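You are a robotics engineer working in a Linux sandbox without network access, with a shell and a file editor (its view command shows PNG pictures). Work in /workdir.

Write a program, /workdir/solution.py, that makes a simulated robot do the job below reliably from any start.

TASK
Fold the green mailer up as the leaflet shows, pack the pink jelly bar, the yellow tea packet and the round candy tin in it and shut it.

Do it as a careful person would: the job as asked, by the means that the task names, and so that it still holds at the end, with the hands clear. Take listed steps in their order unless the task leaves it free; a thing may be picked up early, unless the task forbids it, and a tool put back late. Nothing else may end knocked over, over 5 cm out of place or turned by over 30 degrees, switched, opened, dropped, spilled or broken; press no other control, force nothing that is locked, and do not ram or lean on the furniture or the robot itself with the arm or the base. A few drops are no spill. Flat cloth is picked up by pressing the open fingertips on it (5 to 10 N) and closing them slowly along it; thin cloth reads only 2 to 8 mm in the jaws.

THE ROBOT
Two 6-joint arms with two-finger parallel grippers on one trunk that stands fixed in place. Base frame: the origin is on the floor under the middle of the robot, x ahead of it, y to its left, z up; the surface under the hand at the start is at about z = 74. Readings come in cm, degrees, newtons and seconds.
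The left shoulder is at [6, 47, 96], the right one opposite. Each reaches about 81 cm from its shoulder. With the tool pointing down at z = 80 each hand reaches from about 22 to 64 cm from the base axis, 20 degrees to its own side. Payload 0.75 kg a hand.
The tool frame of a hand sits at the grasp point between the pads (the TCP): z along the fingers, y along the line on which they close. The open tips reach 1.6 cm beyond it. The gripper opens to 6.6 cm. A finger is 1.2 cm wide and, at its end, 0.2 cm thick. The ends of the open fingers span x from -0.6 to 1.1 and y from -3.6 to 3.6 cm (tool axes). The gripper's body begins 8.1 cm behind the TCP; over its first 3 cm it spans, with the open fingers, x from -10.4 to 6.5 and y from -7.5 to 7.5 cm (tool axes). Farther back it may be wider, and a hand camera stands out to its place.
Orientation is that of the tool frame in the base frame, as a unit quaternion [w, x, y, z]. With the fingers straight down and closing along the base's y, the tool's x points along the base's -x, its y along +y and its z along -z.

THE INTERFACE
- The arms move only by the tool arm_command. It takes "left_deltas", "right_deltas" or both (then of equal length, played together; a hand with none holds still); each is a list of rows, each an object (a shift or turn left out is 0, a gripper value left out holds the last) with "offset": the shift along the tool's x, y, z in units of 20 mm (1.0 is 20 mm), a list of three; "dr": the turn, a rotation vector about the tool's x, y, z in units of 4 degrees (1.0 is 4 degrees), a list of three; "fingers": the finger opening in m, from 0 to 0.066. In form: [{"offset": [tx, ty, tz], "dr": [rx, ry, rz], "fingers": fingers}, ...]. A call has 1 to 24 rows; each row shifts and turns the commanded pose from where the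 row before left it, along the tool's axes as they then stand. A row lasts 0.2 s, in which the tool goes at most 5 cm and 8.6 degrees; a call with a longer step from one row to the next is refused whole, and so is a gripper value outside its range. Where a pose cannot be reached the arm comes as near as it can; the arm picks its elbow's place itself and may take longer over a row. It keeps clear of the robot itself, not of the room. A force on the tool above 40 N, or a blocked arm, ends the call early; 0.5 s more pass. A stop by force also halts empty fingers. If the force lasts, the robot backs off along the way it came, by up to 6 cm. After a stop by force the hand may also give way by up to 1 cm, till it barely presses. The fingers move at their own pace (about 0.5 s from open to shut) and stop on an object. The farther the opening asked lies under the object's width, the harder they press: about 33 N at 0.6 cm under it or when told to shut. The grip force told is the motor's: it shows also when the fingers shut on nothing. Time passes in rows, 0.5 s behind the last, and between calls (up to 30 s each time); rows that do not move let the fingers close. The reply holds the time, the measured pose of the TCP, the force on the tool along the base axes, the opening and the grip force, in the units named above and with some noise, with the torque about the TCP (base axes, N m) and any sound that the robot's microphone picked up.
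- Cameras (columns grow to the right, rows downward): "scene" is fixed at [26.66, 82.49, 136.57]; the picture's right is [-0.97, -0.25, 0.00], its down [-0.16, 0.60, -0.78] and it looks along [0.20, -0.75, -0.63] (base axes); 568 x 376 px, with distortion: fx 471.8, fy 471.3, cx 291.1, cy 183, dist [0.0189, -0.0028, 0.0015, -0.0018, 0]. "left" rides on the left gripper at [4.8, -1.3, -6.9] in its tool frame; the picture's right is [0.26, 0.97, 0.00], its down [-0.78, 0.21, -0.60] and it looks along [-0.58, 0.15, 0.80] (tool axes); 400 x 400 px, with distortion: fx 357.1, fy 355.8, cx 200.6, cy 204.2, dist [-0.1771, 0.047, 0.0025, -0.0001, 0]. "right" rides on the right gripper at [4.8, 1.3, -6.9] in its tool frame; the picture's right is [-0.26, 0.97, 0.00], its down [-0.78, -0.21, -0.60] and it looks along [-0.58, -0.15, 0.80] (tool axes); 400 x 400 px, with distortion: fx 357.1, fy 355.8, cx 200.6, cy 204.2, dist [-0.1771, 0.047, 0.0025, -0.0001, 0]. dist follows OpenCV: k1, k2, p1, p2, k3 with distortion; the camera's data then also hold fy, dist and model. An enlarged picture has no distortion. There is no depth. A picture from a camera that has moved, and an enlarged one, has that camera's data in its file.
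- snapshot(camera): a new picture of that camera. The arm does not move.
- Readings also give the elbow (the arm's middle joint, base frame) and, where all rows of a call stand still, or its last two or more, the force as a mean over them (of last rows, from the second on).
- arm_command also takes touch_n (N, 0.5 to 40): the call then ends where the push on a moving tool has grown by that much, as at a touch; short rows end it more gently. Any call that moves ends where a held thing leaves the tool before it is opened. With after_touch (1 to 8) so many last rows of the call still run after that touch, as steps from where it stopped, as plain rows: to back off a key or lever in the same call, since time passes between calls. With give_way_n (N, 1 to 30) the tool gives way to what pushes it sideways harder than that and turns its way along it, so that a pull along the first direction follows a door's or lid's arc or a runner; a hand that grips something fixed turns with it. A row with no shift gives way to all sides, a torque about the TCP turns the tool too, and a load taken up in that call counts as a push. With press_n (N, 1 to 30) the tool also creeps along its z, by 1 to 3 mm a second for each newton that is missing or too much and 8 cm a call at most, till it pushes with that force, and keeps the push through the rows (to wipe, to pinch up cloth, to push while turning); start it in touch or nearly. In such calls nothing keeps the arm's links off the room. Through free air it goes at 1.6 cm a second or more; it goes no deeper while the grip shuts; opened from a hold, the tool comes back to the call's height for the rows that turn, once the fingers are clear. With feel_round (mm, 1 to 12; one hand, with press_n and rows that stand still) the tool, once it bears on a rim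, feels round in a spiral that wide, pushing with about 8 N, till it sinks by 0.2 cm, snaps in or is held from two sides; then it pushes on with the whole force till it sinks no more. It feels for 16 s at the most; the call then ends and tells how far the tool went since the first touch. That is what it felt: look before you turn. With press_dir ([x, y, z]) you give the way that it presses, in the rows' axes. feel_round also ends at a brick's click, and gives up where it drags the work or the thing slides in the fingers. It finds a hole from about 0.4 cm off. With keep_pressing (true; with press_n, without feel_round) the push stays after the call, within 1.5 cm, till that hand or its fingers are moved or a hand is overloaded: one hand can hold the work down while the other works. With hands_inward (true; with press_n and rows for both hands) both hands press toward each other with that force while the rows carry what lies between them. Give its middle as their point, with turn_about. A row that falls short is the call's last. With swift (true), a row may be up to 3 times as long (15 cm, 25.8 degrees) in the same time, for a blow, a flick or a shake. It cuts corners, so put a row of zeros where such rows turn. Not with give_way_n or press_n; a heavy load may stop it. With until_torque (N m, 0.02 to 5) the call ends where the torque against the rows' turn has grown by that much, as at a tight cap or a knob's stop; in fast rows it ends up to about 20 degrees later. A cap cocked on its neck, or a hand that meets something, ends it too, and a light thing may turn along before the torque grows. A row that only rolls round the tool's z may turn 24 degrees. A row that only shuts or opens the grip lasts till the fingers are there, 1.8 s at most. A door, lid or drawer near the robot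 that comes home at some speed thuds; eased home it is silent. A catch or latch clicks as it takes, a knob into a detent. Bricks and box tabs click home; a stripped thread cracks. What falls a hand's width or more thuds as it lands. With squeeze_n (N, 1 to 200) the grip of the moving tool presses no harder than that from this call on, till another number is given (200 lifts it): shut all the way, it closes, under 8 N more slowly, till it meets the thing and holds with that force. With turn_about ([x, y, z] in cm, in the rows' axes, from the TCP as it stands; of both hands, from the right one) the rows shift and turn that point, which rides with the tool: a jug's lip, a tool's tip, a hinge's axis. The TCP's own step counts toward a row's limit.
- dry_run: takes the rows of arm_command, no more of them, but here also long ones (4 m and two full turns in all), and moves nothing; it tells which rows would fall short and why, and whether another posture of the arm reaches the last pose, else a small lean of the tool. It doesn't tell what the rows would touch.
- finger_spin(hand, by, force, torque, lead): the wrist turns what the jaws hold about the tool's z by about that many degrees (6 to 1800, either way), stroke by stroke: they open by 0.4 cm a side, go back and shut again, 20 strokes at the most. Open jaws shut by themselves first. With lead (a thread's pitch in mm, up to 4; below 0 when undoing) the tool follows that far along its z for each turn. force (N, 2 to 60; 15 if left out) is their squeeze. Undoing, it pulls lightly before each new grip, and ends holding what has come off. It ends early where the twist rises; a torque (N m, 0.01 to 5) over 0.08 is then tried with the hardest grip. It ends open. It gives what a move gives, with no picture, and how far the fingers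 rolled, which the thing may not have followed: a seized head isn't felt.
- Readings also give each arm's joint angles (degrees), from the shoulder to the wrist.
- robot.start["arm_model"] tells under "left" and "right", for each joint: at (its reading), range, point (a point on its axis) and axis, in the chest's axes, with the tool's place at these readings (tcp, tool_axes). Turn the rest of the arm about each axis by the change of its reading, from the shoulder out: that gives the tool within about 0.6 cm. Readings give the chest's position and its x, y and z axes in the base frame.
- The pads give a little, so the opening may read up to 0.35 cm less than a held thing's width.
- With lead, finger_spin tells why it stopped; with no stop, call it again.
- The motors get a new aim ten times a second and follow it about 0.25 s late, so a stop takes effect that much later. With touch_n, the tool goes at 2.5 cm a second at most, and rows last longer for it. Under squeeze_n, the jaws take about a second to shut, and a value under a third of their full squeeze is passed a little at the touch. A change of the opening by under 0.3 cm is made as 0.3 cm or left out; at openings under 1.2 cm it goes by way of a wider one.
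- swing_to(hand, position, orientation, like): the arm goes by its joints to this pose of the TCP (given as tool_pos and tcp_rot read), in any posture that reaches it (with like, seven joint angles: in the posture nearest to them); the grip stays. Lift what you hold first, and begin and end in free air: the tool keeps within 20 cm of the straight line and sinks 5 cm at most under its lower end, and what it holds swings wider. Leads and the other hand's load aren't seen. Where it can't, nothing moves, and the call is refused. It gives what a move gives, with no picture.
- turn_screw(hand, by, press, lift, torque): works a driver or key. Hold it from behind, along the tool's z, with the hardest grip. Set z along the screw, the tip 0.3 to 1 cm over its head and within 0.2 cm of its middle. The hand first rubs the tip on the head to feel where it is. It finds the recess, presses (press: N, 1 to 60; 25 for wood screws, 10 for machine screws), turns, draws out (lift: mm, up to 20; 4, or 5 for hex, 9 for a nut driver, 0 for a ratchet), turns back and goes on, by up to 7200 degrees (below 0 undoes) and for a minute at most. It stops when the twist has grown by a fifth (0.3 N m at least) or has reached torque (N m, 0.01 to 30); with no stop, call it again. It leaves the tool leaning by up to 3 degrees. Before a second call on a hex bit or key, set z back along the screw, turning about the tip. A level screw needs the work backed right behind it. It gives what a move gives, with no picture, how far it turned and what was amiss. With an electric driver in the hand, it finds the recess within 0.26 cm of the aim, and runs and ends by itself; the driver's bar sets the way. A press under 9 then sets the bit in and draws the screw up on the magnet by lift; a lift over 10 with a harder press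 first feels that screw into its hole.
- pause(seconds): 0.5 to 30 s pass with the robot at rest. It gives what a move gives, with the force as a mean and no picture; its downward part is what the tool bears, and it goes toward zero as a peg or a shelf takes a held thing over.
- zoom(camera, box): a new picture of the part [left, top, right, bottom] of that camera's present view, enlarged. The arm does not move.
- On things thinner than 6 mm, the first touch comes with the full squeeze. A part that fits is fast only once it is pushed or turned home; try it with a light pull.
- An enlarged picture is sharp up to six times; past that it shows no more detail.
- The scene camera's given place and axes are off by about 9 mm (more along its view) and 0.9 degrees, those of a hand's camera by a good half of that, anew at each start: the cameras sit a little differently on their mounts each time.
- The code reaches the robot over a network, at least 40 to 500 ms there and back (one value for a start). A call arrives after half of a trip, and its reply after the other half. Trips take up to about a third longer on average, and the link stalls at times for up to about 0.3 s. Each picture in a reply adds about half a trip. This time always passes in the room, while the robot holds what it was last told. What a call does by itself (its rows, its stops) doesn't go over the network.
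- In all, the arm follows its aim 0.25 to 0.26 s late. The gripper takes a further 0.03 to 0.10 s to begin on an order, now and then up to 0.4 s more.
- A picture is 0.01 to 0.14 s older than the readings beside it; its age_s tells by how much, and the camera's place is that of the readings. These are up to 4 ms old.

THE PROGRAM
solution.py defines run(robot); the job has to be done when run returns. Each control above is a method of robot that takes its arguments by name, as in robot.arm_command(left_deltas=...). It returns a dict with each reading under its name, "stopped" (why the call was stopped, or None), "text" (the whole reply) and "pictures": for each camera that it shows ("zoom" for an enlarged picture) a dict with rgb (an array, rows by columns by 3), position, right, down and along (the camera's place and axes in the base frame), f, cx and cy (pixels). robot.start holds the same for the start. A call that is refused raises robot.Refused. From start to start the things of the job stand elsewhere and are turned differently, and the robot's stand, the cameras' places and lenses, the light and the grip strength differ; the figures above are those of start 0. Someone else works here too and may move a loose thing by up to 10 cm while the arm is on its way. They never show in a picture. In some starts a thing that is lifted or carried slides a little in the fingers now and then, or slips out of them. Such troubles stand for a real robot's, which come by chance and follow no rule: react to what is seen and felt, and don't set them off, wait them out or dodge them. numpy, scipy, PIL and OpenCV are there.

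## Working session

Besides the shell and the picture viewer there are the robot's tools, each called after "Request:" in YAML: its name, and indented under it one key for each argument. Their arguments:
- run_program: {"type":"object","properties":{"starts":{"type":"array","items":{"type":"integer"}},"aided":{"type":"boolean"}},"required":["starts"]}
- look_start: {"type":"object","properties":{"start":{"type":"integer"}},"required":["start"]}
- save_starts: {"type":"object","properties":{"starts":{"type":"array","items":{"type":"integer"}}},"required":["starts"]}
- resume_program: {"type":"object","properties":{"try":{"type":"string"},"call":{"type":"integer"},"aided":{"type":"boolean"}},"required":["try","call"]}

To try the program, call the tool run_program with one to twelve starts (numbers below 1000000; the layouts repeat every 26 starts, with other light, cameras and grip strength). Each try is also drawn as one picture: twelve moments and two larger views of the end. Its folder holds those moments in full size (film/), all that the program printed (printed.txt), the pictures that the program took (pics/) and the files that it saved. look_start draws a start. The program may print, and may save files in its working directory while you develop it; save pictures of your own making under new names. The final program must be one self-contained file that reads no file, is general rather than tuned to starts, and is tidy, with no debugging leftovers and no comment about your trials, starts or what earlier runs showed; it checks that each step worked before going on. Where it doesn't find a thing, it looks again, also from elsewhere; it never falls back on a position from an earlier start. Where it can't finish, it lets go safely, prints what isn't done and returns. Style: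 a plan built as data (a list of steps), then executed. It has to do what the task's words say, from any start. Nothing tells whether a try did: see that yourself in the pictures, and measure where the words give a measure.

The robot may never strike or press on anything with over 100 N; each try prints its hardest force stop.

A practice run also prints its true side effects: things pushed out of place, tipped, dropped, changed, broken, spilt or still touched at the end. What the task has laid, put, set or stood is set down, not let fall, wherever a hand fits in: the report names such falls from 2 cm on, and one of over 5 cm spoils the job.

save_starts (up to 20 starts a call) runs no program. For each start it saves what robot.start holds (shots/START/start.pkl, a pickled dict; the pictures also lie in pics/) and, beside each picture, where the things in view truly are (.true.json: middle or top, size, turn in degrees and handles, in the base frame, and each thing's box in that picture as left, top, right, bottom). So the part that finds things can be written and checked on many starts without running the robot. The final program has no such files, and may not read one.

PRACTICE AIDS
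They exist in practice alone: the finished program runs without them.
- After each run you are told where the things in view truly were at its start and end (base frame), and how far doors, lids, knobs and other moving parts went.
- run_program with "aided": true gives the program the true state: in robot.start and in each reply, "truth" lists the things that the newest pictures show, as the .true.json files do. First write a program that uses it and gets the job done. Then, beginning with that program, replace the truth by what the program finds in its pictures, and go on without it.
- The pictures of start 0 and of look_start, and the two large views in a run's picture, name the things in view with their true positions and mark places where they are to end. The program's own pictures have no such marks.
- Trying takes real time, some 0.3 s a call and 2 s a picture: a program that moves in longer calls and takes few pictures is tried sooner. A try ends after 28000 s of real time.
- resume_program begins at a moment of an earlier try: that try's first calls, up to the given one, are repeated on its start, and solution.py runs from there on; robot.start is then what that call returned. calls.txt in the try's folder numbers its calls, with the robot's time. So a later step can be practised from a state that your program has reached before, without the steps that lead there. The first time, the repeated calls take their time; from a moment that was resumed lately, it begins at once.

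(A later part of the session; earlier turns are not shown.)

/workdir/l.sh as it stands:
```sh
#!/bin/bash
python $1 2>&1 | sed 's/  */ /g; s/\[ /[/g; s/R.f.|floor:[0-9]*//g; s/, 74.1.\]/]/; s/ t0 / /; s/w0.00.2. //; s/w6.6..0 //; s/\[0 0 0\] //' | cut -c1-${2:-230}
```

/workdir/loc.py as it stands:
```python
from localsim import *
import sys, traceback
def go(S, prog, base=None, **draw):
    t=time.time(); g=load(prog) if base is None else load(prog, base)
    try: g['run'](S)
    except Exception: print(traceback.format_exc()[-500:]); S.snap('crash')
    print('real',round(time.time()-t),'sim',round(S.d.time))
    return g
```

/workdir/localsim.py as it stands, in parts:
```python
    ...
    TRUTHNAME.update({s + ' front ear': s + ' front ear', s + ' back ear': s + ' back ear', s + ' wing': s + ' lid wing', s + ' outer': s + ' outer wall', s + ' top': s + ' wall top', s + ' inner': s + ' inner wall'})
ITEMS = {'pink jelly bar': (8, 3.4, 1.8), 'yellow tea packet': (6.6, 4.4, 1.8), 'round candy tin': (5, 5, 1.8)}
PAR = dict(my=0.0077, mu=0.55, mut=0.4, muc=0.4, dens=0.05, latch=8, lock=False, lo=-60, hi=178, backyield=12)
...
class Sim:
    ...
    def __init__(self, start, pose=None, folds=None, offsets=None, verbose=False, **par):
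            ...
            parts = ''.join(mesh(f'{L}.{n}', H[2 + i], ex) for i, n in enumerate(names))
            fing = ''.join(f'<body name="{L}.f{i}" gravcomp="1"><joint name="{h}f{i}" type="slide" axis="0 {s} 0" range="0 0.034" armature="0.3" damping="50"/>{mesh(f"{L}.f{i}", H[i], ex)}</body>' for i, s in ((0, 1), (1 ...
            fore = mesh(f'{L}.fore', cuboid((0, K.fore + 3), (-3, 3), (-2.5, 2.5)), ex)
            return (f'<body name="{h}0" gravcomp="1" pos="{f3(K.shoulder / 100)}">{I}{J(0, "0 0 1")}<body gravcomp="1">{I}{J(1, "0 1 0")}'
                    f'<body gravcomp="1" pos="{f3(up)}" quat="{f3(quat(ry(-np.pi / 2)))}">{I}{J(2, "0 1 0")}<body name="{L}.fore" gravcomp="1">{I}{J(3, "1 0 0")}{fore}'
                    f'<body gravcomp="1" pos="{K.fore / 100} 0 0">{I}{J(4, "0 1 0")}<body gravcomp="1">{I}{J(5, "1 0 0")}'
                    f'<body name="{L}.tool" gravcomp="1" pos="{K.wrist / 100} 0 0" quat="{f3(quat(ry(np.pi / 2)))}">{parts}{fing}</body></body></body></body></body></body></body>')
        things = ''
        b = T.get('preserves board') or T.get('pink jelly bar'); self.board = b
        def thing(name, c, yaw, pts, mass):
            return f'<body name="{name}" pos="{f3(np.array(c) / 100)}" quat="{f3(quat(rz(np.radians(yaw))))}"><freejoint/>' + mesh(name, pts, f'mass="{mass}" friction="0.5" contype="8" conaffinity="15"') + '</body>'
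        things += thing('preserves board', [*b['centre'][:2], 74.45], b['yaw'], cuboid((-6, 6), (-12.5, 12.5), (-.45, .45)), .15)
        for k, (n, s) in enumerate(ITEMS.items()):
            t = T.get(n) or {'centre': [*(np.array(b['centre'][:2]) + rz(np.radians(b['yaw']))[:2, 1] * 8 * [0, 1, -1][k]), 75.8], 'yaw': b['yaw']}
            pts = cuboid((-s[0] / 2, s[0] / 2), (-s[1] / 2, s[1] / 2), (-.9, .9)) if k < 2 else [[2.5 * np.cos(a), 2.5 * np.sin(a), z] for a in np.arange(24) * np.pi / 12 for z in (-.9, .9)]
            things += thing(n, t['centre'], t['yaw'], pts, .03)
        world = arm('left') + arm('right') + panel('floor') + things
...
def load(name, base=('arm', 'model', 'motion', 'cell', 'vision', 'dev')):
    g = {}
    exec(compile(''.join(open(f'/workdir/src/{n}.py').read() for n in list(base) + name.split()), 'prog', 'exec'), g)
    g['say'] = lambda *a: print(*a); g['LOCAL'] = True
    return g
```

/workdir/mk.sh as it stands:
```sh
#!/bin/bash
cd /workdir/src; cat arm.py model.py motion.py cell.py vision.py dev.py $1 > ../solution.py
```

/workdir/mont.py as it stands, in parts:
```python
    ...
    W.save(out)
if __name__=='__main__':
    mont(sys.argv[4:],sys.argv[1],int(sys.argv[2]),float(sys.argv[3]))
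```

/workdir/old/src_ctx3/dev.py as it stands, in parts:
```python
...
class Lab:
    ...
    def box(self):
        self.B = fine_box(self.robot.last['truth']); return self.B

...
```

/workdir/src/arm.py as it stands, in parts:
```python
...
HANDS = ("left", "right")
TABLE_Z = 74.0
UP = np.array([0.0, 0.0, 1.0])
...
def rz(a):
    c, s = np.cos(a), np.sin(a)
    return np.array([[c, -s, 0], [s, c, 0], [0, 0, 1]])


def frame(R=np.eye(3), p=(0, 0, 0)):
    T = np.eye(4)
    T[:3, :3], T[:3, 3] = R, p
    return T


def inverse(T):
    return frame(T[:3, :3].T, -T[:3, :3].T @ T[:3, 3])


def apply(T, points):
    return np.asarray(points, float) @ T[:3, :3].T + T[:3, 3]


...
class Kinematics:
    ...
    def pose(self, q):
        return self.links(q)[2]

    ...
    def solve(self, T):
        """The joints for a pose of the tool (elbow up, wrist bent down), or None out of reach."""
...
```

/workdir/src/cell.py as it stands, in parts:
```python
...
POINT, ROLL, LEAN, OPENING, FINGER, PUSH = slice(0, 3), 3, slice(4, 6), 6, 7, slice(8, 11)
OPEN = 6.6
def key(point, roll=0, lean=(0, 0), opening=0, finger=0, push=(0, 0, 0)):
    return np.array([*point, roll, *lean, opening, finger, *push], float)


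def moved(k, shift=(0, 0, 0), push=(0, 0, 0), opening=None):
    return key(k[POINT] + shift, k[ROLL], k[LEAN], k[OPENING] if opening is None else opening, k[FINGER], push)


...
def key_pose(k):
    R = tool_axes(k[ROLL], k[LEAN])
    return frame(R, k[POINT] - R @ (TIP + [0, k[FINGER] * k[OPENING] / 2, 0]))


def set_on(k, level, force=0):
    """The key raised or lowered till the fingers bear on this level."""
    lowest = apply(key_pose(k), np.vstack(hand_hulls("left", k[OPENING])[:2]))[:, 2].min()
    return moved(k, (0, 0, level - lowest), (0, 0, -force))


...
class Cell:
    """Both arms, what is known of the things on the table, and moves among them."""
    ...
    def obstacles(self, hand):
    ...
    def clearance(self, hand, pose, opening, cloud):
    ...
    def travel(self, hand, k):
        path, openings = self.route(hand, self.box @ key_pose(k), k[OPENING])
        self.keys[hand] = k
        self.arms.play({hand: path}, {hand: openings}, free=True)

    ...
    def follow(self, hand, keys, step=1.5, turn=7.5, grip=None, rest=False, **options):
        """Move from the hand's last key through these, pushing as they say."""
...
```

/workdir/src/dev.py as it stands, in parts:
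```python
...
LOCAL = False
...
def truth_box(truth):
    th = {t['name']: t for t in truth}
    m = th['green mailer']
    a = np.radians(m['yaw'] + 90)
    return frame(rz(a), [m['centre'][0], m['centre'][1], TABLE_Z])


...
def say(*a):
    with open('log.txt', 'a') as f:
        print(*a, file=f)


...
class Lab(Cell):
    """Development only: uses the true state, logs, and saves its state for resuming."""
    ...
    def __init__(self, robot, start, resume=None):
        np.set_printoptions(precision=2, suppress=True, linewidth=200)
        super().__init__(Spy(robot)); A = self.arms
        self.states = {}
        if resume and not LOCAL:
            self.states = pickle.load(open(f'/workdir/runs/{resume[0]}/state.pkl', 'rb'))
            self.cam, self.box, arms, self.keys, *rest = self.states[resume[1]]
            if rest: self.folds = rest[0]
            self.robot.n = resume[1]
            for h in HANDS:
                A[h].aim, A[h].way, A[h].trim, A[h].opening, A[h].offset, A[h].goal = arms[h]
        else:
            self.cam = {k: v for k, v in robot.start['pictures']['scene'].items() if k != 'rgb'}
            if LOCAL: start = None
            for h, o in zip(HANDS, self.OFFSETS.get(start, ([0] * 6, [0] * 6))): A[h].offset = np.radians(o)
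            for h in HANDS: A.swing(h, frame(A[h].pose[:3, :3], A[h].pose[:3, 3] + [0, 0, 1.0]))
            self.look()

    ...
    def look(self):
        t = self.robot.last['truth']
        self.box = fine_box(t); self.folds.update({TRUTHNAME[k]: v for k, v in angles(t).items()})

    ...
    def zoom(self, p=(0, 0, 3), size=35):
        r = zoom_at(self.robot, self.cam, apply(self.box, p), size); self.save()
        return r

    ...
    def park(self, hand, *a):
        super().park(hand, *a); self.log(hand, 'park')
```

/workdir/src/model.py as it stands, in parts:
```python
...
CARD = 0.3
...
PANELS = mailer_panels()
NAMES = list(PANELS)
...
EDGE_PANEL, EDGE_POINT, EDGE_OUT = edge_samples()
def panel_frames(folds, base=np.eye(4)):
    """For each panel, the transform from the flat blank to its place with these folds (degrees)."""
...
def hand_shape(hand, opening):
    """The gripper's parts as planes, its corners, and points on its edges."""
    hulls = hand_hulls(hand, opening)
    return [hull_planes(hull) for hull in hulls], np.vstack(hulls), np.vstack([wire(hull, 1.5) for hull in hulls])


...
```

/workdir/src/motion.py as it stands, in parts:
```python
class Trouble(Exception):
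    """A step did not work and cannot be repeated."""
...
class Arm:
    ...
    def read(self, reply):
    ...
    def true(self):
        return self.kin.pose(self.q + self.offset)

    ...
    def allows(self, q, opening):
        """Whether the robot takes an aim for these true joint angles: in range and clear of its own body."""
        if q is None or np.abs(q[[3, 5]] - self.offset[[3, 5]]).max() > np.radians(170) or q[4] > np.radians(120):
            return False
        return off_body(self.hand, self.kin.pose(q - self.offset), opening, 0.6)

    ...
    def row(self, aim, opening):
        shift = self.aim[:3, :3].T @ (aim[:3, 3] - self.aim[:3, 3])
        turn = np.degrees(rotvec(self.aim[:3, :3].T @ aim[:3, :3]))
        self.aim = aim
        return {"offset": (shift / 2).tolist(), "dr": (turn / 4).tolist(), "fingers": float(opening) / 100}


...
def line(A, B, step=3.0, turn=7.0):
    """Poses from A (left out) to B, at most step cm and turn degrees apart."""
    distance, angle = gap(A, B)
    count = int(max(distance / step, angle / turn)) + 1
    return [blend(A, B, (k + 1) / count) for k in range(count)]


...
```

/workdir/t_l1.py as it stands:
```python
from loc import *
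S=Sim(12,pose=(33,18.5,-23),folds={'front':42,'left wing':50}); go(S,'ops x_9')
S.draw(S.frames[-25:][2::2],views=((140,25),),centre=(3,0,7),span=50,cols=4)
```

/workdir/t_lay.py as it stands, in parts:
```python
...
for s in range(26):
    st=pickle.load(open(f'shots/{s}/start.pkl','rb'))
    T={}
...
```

```bash
cd /workdir; cat > src/ops.py <<'E'


# A move is (hand, keys, options). With options None the hand travels through free air to its one key.
def cos(a):
    return np.cos(np.radians(a))


def sin(a):
    return np.sin(np.radians(a))


def to(hand, k):
    return hand, [k], None


def along(hand, keys, **options):
    return hand, list(keys), options


def holding(hand, k, force, moves):
    """These moves, while a fingertip presses the card down."""
    k = set_on(k, CARD, force)
    return [to(hand, moved(k, 2 * UP)), along(hand, [moved(k), k], step=0.8, rest=True), *moves,
            along(hand, [moved(k), moved(k, 2.2 * UP)], step=1.0)]


def lift_edge(hand, edge, outward, radius, top, force, roll, finger):
    """Catch a cut edge that lies on the table with a fingertip, and carry it up round its crease."""
    outward = np.array([*outward, 0.0])

    def at(angle, out=0.0, push=0, down=0):
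        point = np.array([*edge, radius * sin(angle)]) + outward * (radius * (cos(angle) - 1) + out)
        return key(point, roll, 8 * outward[:2], OPEN, finger, -outward * push - UP * down)

    return [to(hand, moved(at(0, 0.9), 1.5 * UP)),
            along(hand, [at(0, 0.9, 0, 3), at(0, 0, 2, 3), at(0, 0, force, 3)], step=0.5),
            along(hand, [at(angle, 0, force) for angle in np.linspace(0, 15, 4)]),
            along(hand, [at(angle, 0, force) for angle in np.linspace(20, top, int(top / 5) - 3)]),
            along(hand, [moved(at(top), outward * (radius * (1 - cos(top)) + 0.9))])]


def on_wall(end, radius, angle, y, off=0.0):
    """A point by the front (end -1) or back (end 1) wall, off cm outside its plane."""
    return end * (5.15 + radius * cos(angle) + off * sin(angle)), y, CARD / 2 + radius * sin(angle) - off * cos(angle)


def lift_front(force=7):
    return lift_edge('left', (-10.75, 2.2), (-1, 0), 5.6, 42, force, -90, -1)


def crease_front():
    def at(radius, angle, tilt, opening):
        return key(on_wall(-1, radius, angle, 4), -90, (-6, tilt), opening, -1)

    return [to('left', at(6.5, 12, 0, OPEN)),
            along('left', [at(5, 12, 0, OPEN), at(4.4, 28, 0, OPEN), at(4, 55, 6, OPEN), at(4, 90, 15, 5)], step=1.2),
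            *[along('left', [at(4.2, a, 25, 3.5) for a in angles_], step=1.2) for angles_ in ((104, 119, 134, 149), (157, 164), (168, 174))],
            along('left', [at(4.5, 130, 25, 3.5), at(5, 95, 25, 3.5), at(8, 80, 25, 3.5)], step=2)]


def lid_key(a, y=5.3):
    return key(on_wall(1, 11, a, y), max(30 - a * 1.1, -95), (-27 + min(a, 60) * 0.45, 47 + min(a, 60) * 0.15), OPEN, 1)


def raise_back():
    at = lid_key
    return [to('left', moved(at(0, 13), 1.5 * UP)),
            along('left', [at(0.3, 13), at(0, 9), at(0, 7.4), at(3)], step=0.8),
            along('left', [at(a) for a in (8, 18, 32, 48, 63, 75, 86)], step=2),
            along('left', [at(a) for a in (70, 50, 30)], step=3)]


def crease_back():
    at = lid_key
    return [along('left', [at(a) for a in range(50, 111, 15)], step=2),
            along('left', [at(a) for a in (122, 134, 146)], step=2),
            along('left', [at(a) for a in (125, 105, 85, 68)] + [at(68, 16)], step=3)]


HOLD_FRONT = key((3.5, -2.5, 0), 90, (-5, -42))
HOLD_BACK = key((-1.5, -5, 0), 90, (0, -40))
HOLD_STRIP = key((2, -15.3, 0), 0, (0, -30))
E
cat >> src/cell.py <<'E'

    def play(self, moves):
        for hand, keys, options in moves:
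            if options is None:
                self.travel(hand, keys[0])
            else:
                self.follow(hand, keys, **options)

    def room(self, moves, places, detail=False):
        """For each place of the mailer (x, y, heading), the least room (cm) that these moves would have."""
        turn = np.radians(places[:, 2])
        axes = np.stack([np.cos(turn), -np.sin(turn), np.sin(turn), np.cos(turn)], axis=1).reshape(-1, 2, 2)

        def placed(points):
            x, y = (axes @ points[:, :2].T + places[:, :2, None]).transpose(1, 0, 2)
            return x, y, points[:, 2] + TABLE_Z

        def off_board(x, y, z):
            u, v = (np.abs(row[0] * x + row[1] * y + row[3]) for row in inverse(self.board)[:2])
            return np.maximum(np.maximum(u - 6, v - 12.5), z - TABLE_Z - 3).min(axis=1)

        frames = panel_frames(self.folds)
        x, y, z = placed(np.vstack([apply(frames[name], np.insert(PANELS[name][3], 2, 0, axis=1)) for name in NAMES]))
        rooms = {'card-body': np.maximum(x - 17.5, z - 84).min(axis=1), 'card-leaflet': (self.leaflet_x + 0.3 * (z - TABLE_Z) - x).min(axis=1) + 1,
                 'card-board': off_board(x, y, z) - 0.5, 'edge': places[:, 0] - self.table_x - 3}
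        for hand in HANDS:
            arm = self.arms[hand]
            keys = np.array([k for mover, ks, _ in moves if mover == hand for k in ks])
            if not len(keys):
                continue
            poses = [key_pose(k) for k in keys]
            x, y, z = placed(np.array([pose[:3, 3] - pose[:3, 2] * arm.kin.wrist for pose in poses]))
            reach = np.sqrt((x - arm.kin.shoulder[0]) ** 2 + (y - arm.kin.shoulder[1]) ** 2 + (z - arm.kin.shoulder[2]) ** 2)
            rooms[hand + '-reach'] = (arm.kin.upper + arm.kin.fore - 1 - reach.max(axis=1)) / 1.5
            points = np.vstack([apply(pose, hand_shape(hand, round(k[OPENING]))[1]) for pose, k in zip(poses, keys)])
            x, y, z = placed(points[points[:, 2] < 14])
            rooms[hand + '-body'] = np.maximum(x - 18.4, z - 84.4).min(axis=1)
            rooms[hand + '-leaflet'] = (self.leaflet_x + 0.3 * (z - TABLE_Z) - x).min(axis=1)
            rooms[hand + '-board'] = off_board(x, y, z)
            pressing = keys[keys[:, PUSH][:, 2] < 0]
            if len(pressing):
                rooms[hand + '-edge'] = placed(pressing[:, POINT])[0].min(axis=1) - self.table_x + 1
        return rooms if detail else np.min(list(rooms.values()), axis=0)
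E
cat > t_room.py <<'E'
from devlib import *
exec(open('src/ops.py').read())
class R: pass
def cell(s):
    st=pickle.load(open(f'shots/{s}/start.pkl','rb')); r=R(); r.start=st; c=Cell(r); T={}
    for cam in ('left','right','scene'):
        for t in json.load(open(f'shots/{s}/pics/000_{cam}.true.json'))['things']: T[t['name']]=t
    m=T['green mailer']; b=T.get('preserves board') or T['pink jelly bar']
    c.board=frame(rz(np.radians(b['yaw'])),[*b['centre'][:2],74]); c.box=frame(rz(np.radians(m['yaw']+90)),[*m['centre'][:2],74])
    x=apply(c.box,np.insert(EDGE_POINT,2,0,axis=1))[:,0]; c.table_x=x.min(); c.leaflet_x=max(59,x.max()); return c
def table(steps,layouts=(0,3,5,6,9,12,13,16,17,22,23,24,25),hs=range(-50,51,5)):
    P=np.array(list(product(range(28,46),range(4,30,1),hs)),float)
    for s in layouts:
        c=cell(s); out=f'{s:2d} e{c.table_x:.0f} l{c.leaflet_x:.0f}'
        for folds,moves in steps:
            c.folds=folds; r=c.room(moves,P); k=np.argmax(np.minimum(r,3)-0.002*np.abs(P[:,2])); d=c.room(moves,P[k:k+1],True)
            out+=f' | {P[k].astype(int)} {r[k]:.1f} '+','.join(n[0]+n[n.find("-")+1:][:3] for n,v in d.items() if v[0]<r[k]+.6 and r[k]<2.5)
        print(out)
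if __name__=='__main__':
    A=holding('right',HOLD_FRONT,16,lift_front()+crease_front())
    W=holding('right',HOLD_BACK,16,lift_edge('left',(16.7,11.85),(0,1),4.65,45,3,0,1)+raise_back())+holding('right',HOLD_STRIP,16,crease_back())
    table([({},A),({'front':88},W)])
E
time python t_room.py
```

```text
 0 e33 l71 | [ 43  15 -30] 2.5 cboa,ledg,rrea | [ 38  20 -15] 2.4 eedg,lrea,rrea,rboa
 3 e25 l63 | [ 36  20 -30] 1.9 cboa,lbod,rrea | [ 34  16 -10] 2.5 
 5 e20 l59 | [ 34  14 -35] 1.1 cbod,cboa,lbod | [ 31  16 -10] 0.7 cboa,lbod,llea,rboa
 6 e20 l59 | [ 34   6 -35] 1.1 cbod,cboa,lbod | [ 31   4 -10] 0.7 lbod,llea,rboa
 9 e21 l59 | [ 34  11 -35] 1.1 cbod,lbod | [ 31  11 -10] 0.7 cboa,lbod,llea,rboa
12 e21 l59 | [ 34  16 -35] 1.1 cbod,cboa,lbod | [ 31  19 -10] 0.7 cboa,lbod,llea,rboa
13 e17 l59 | [ 34  20 -35] 1.1 cbod,cboa,lbod | [ 31  15 -10] 0.7 cboa,lbod,llea,rboa
16 e13 l59 | [ 34   5 -35] 1.1 cbod,lbod | [ 31   4 -10] 0.7 lbod,llea,rboa
17 e18 l59 | [ 34  19 -35] 1.1 cbod,cboa,lbod | [ 31  19 -10] 0.7 lbod,llea,rboa
22 e15 l59 | [ 34   9 -35] 1.1 cbod,lbod | [ 31   9 -10] 0.7 cboa,lbod,llea,rboa
23 e20 l59 | [ 34  19 -35] 1.1 cbod,cboa,lbod | [ 31  14 -10] 0.7 cboa,lbod,rboa
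24 e31 l70 | [ 40  19 -35] 1.4 cboa,ledg,rrea | [ 37  21 -25] 2.1 lrea,rrea,redg
25 e31 l69 | [ 42  17 -25] 1.7 clea,rrea | [ 37  20 -15] 2.9 
real	0m17.007s
user	0m10.073s
sys	0m6.911s
```

```bash
cd /workdir; cat >> src/cell.py <<'E'

    def place(self):
        return np.array([*self.box[:2, 3], np.degrees(np.arctan2(self.box[1, 0], self.box[0, 0]))])

    def slide(self, place):
        """Press the mailer's floor with the left fingertips and draw it to a place."""
        goal, cloud = frame(rz(np.radians(place[2])), (*place[:2], TABLE_Z)), self.obstacles("left")
        options = []
        for opening, roll, x, y in product((OPEN, 4.5, 3), (0, -90, -180), (0, -1, -2), (0, 2)):
            k = set_on(key((x, y, 0), roll, (0, 0), opening), CARD, 11)
            raised = key_pose(moved(k, 1.5 * UP))
            if self.clearance("left", self.box @ raised, opening, cloud) > 0.8 and all(
                    self.arms["left"].allows(self.arms["left"].kin.solve(box @ key_pose(k)), opening) for box in (self.box, goal)):
                options.append(k)
                break
        if not options:
            raise Trouble("the left hand finds no place to draw the mailer by")
        k = options[0]
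        self.play([("left", [moved(k, 2 * UP)], None), ("left", [moved(k), k], {"step": 0.8})])
        shift = goal[:3, 3] - self.box[:3, 3]
        pull = 4 * shift / max(np.linalg.norm(shift), 1.0) + k[PUSH]
        goal[:3, 3] += 0.06 * shift
        boxes = line(self.box, goal, 1.2, 4)
        self.arms.play({"left": [box @ key_pose(k) for box in boxes]}, None,
                       {"left": [(apply(box, k[POINT]), pull) for box in boxes]}, rest=False)
        self.box = goal
        self.follow("left", [moved(k), moved(k, 2 * UP)], step=1.0)

    def stage(self, moves, headings=(-40, 10)):
        """Bring the mailer to where these moves have room."""
        places = np.array(list(product(np.arange(29, 45, 0.7), range(4, 28), range(headings[0], headings[1] + 1, 5))), float)
        rooms = self.room(moves, places)
        wanted = min(rooms.max(), 2.5)
        for attempt in range(5):
            if self.room(moves, self.place()[None])[0] > min(wanted - 0.5, 1.2) - 0.15 * attempt:
                return
            effort = np.linalg.norm((places - self.place()) / [1, 1, 5], axis=1)
            self.slide(places[np.argmax(np.minimum(rooms, wanted) - 0.03 * effort)])
            self.look()
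        raise Trouble("the mailer does not come to a place with room")
E
python - <<'E'
s=open('/workdir/src/dev.py').read()
s=s.replace('''        self.states = {}
''','''        self.states = {}
        self.board, self.table_x, self.leaflet_x = frame(rz(np.radians(-78)), (38.3, -24, 74)), 20, 61
''')
s+='''
    def slide(self, place):
        say('slide', self.place(), '->', place); super().slide(place)

    def do(self, moves, **kw):
        self.look(); self.stage(moves, **kw); self.play(moves); self.look()
'''
open('/workdir/src/dev.py','w').write(s)
E
cat > src/x_9.py <<'E'
def run(robot):
    c = Lab(robot, 6, ('018_start6', 21))
    c.look()
    if not LOCAL: c.follow('right', [moved(c.keys['right'], 3 * UP)])
    c.park('right')
    M = holding('right', HOLD_FRONT, 18, [])
    c.stage(M + lift_front() + crease_front())
    c.play(M[:2])
    for F in (6, 9, 12):
        if LOCAL: break
        c.look()
        c.play(lift_front(F))
        if c.folds['front'] > 10: break
    else: return
    c.look()
    c.play(crease_front() + M[2:])
    c.zoom()
    c.park('right')
    c.do(holding('right', HOLD_BACK, 16, raise_back()) + holding('right', HOLD_STRIP, 18, crease_back()))
    c.zoom()
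E
sed -i "s/S=Sim(12/S=Sim(6/" t_l1.py; ./l.sh t_l1.py | cut -c1-150 | tail -42;  ./mk.sh "ops.py x_9.py"
```

```text
3 6.1 park r [14.12 -46.7 24.23] [33.0, 18.5] -113.0 fw=18 llw=22 
slide [33. 18.5 -23. ] -> [35.3 18. -35. ]
4 9.7 to l [-0.02 0.01 2.31] [33.0, 18.5] -113.0 fw=18 llw=22 
5 11.6 play l [-0.12 0.05 0.3 ] w6.59/0 [-2 1 18] [33.0, 18.5] -113.0 fw=18 llw=22 L.f0|floor:4 L.f1|floor:16 
7 14.6 slide l [-0.03 -0.26 2.3 ] [33.64, 18.29] -114.6 fw=18 llw=22 L.f0|floor:7 L.f1|floor:6 flap|leaflet:1 
slide [33.64 18.29 -24.62] -> [35.3 18. -35. ]
8 16.8 to l [0. -0. 2.3] [33.64, 18.29] -114.6 fw=18 llw=22 
9 18.6 play l [-0.12 0.04 0.29] w6.59/0 [-1 1 16] [33.64, 18.28] -114.6 fw=18 llw=22 L.f0|floor:2 L.f1|floor:14 
11 21.7 slide l [-0.03 -0.25 2.3 ] [33.66, 18.28] -114.6 fw=18 llw=22 L.f0|floor:9 L.f1|floor:9 flap|leaflet:2 
slide [33.66 18.28 -24.63] -> [35.3 18. -35. ]
12 23.9 to l [0. -0. 2.3] [33.66, 18.28] -114.6 fw=18 llw=22 
13 25.7 play l [-0.12 0.04 0.29] w6.59/0 [-1 1 16] [33.66, 18.28] -114.6 fw=18 llw=22 L.f0|floor:2 L.f1|floor:14 
15 28.8 slide l [-0.03 -0.25 2.3 ] [33.67, 18.27] -114.6 fw=18 llw=22 L.f0|floor:8 L.f1|floor:8 flap|leaflet:2 
slide [33.67 18.27 -24.64] -> [35.3 18. -35. ]
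16 31.0 to l [0. -0. 2.3] [33.67, 18.27] -114.6 fw=18 llw=22 
17 32.8 play l [-0.12 0.04 0.29] w6.59/0 [-1 1 16] [33.67, 18.27] -114.6 fw=18 llw=22 L.f0|floor:2 L.f1|floor:14 
19 35.8 slide l [-0.03 -0.25 2.3 ] [33.69, 18.27] -114.6 fw=18 llw=22 L.f0|floor:8 L.f1|floor:7 flap|leaflet:2 
slide [33.69 18.27 -24.64] -> [35.3 18. -35. ]
20 38.1 to l [0. -0. 2.3] [33.69, 18.27] -114.6 fw=18 llw=22 
21 39.9 play l [-0.13 0.04 0.29] w6.59/0 [-1 1 16] [33.69, 18.27] -114.6 fw=18 llw=22 L.f0|floor:2 L.f1|floor:14 
23 42.9 slide l [-0.03 -0.25 2.3 ] [33.7, 18.26] -114.7 fw=18 llw=22 L.f0|floor:8 L.f1|floor:7 flap|leaflet:2 
Traceback (most recent call last):
 File "/workdir/loc.py", line 5, in go
 try: g['run'](S)
 ~~~~~~~~^^^
 File "prog", line 993, in run
 File "prog", line 652, in stage
Trouble: the mailer does not come to a place with room

real 9 sim 43
```

```bash
cd /workdir; sed -i 's/(38.3, -24, 74)), 20, 61/(38.3, -24, 74)), 20, 59/' src/dev.py; ./l.sh t_l1.py | cut -c1-130 | grep -v " to " | tail -42;  ./mk.sh "ops.py x_9.py"
```

```text
3 6.1 park r [14.12 -46.7 24.23] [33.0, 18.5] -113.0 fw=18 llw=22 
slide [33. 18.5 -23. ] -> [35.3 18. -40. ]
5 11.6 play l [-0.12 0.05 0.3 ] w6.59/0 [-2 1 18] [33.0, 18.5] -113.0 fw=18 llw=22 L.f0|floor:4 L.f1|floor:16 
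7 15.0 slide l [0. -0.19 2.3 ] [33.64, 18.3] -114.6 fw=18 llw=22 L.f0|floor:8 L.f1|floor:5 flap|leaflet:1 
slide [33.64 18.3 -24.64] -> [35.3 18. -40. ]
9 19.2 play l [-0.12 0.04 0.29] w6.59/0 [-1 1 16] [33.64, 18.3] -114.6 fw=18 llw=22 L.f0|floor:2 L.f1|floor:14 
11 22.5 slide l [0. -0.17 2.3 ] [33.65, 18.3] -114.7 fw=18 llw=22 L.f0|floor:8 L.f1|floor:5 flap|leaflet:1 
slide [33.65 18.3 -24.66] -> [35.3 18. -40. ]
13 26.7 play l [-0.13 0.04 0.29] w6.59/0 [-1 1 16] [33.66, 18.3] -114.7 fw=18 llw=22 L.f0|floor:2 L.f1|floor:14 
15 30.0 slide l [0. -0.17 2.3 ] [33.67, 18.3] -114.7 fw=18 llw=22 L.f0|floor:8 L.f1|floor:5 flap|leaflet:1 
slide [33.67 18.3 -24.67] -> [35.3 18. -40. ]
17 34.2 play l [-0.13 0.04 0.29] w6.59/0 [-1 1 16] [33.67, 18.3] -114.7 fw=18 llw=22 L.f0|floor:2 L.f1|floor:14 
19 37.4 slide l [0. -0.17 2.3 ] [33.68, 18.29] -114.7 fw=18 llw=22 L.f0|floor:8 L.f1|floor:5 flap|leaflet:1 
slide [33.68 18.29 -24.69] -> [35.3 18. -40. ]
21 41.7 play l [-0.13 0.04 0.29] w6.59/0 [-1 1 16] [33.68, 18.29] -114.7 fw=18 llw=22 L.f0|floor:2 L.f1|floor:14 
23 44.9 slide l [0. -0.17 2.3 ] [33.69, 18.29] -114.7 fw=18 llw=22 L.f0|floor:8 L.f1|floor:5 flap|leaflet:1 
Traceback (most recent call last):
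 File "/workdir/loc.py", line 5, in go
 try: g['run'](S)
 ~~~~~~~~^^^
 File "prog", line 993, in run
 File "prog", line 652, in stage

real 9 sim 45
```

```bash
cd /workdir && ls . src runs && wc -l src/*.py
```

```text
.:
devlib.py
l.sh
lg.sh
loc.py
localsim.py
mk.sh
mont.py
old
pics
rect.py
runs
shots
solution.py
src
start0
t_cal.py
t_cal2.py
t_l1.py
t_l2.py
t_lay.py
t_room.py
t_top.py
v

runs:
003_start0
004_start0
005_start0
006_start1
006_start6
007_start6
008_start6
009_start6
010_start6
011_start0
012_start6
013_start6
014_start6
015_start6
016_start6
017_start6
018_start6
019_start6
020_start6
021_start6

src:
arm.py
cell.py
dev.py
ident.py
kin0.py
model.py
motion.py
ops.py
vision.py
x_1.py
x_2.py
x_3.py
x_4.py
x_5.py
x_6.py
x_7.py
x_8.py
x_9.py
x_cal.py
  119 src/arm.py
  219 src/cell.py
  136 src/dev.py
   52 src/ident.py
    5 src/kin0.py
  147 src/model.py
  167 src/motion.py
   82 src/ops.py
  116 src/vision.py
   43 src/x_1.py
   42 src/x_2.py
   38 src/x_3.py
   43 src/x_4.py
   22 src/x_5.py
   16 src/x_6.py
   10 src/x_7.py
   25 src/x_8.py
   20 src/x_9.py
   44 src/x_cal.py
 1346 total
```

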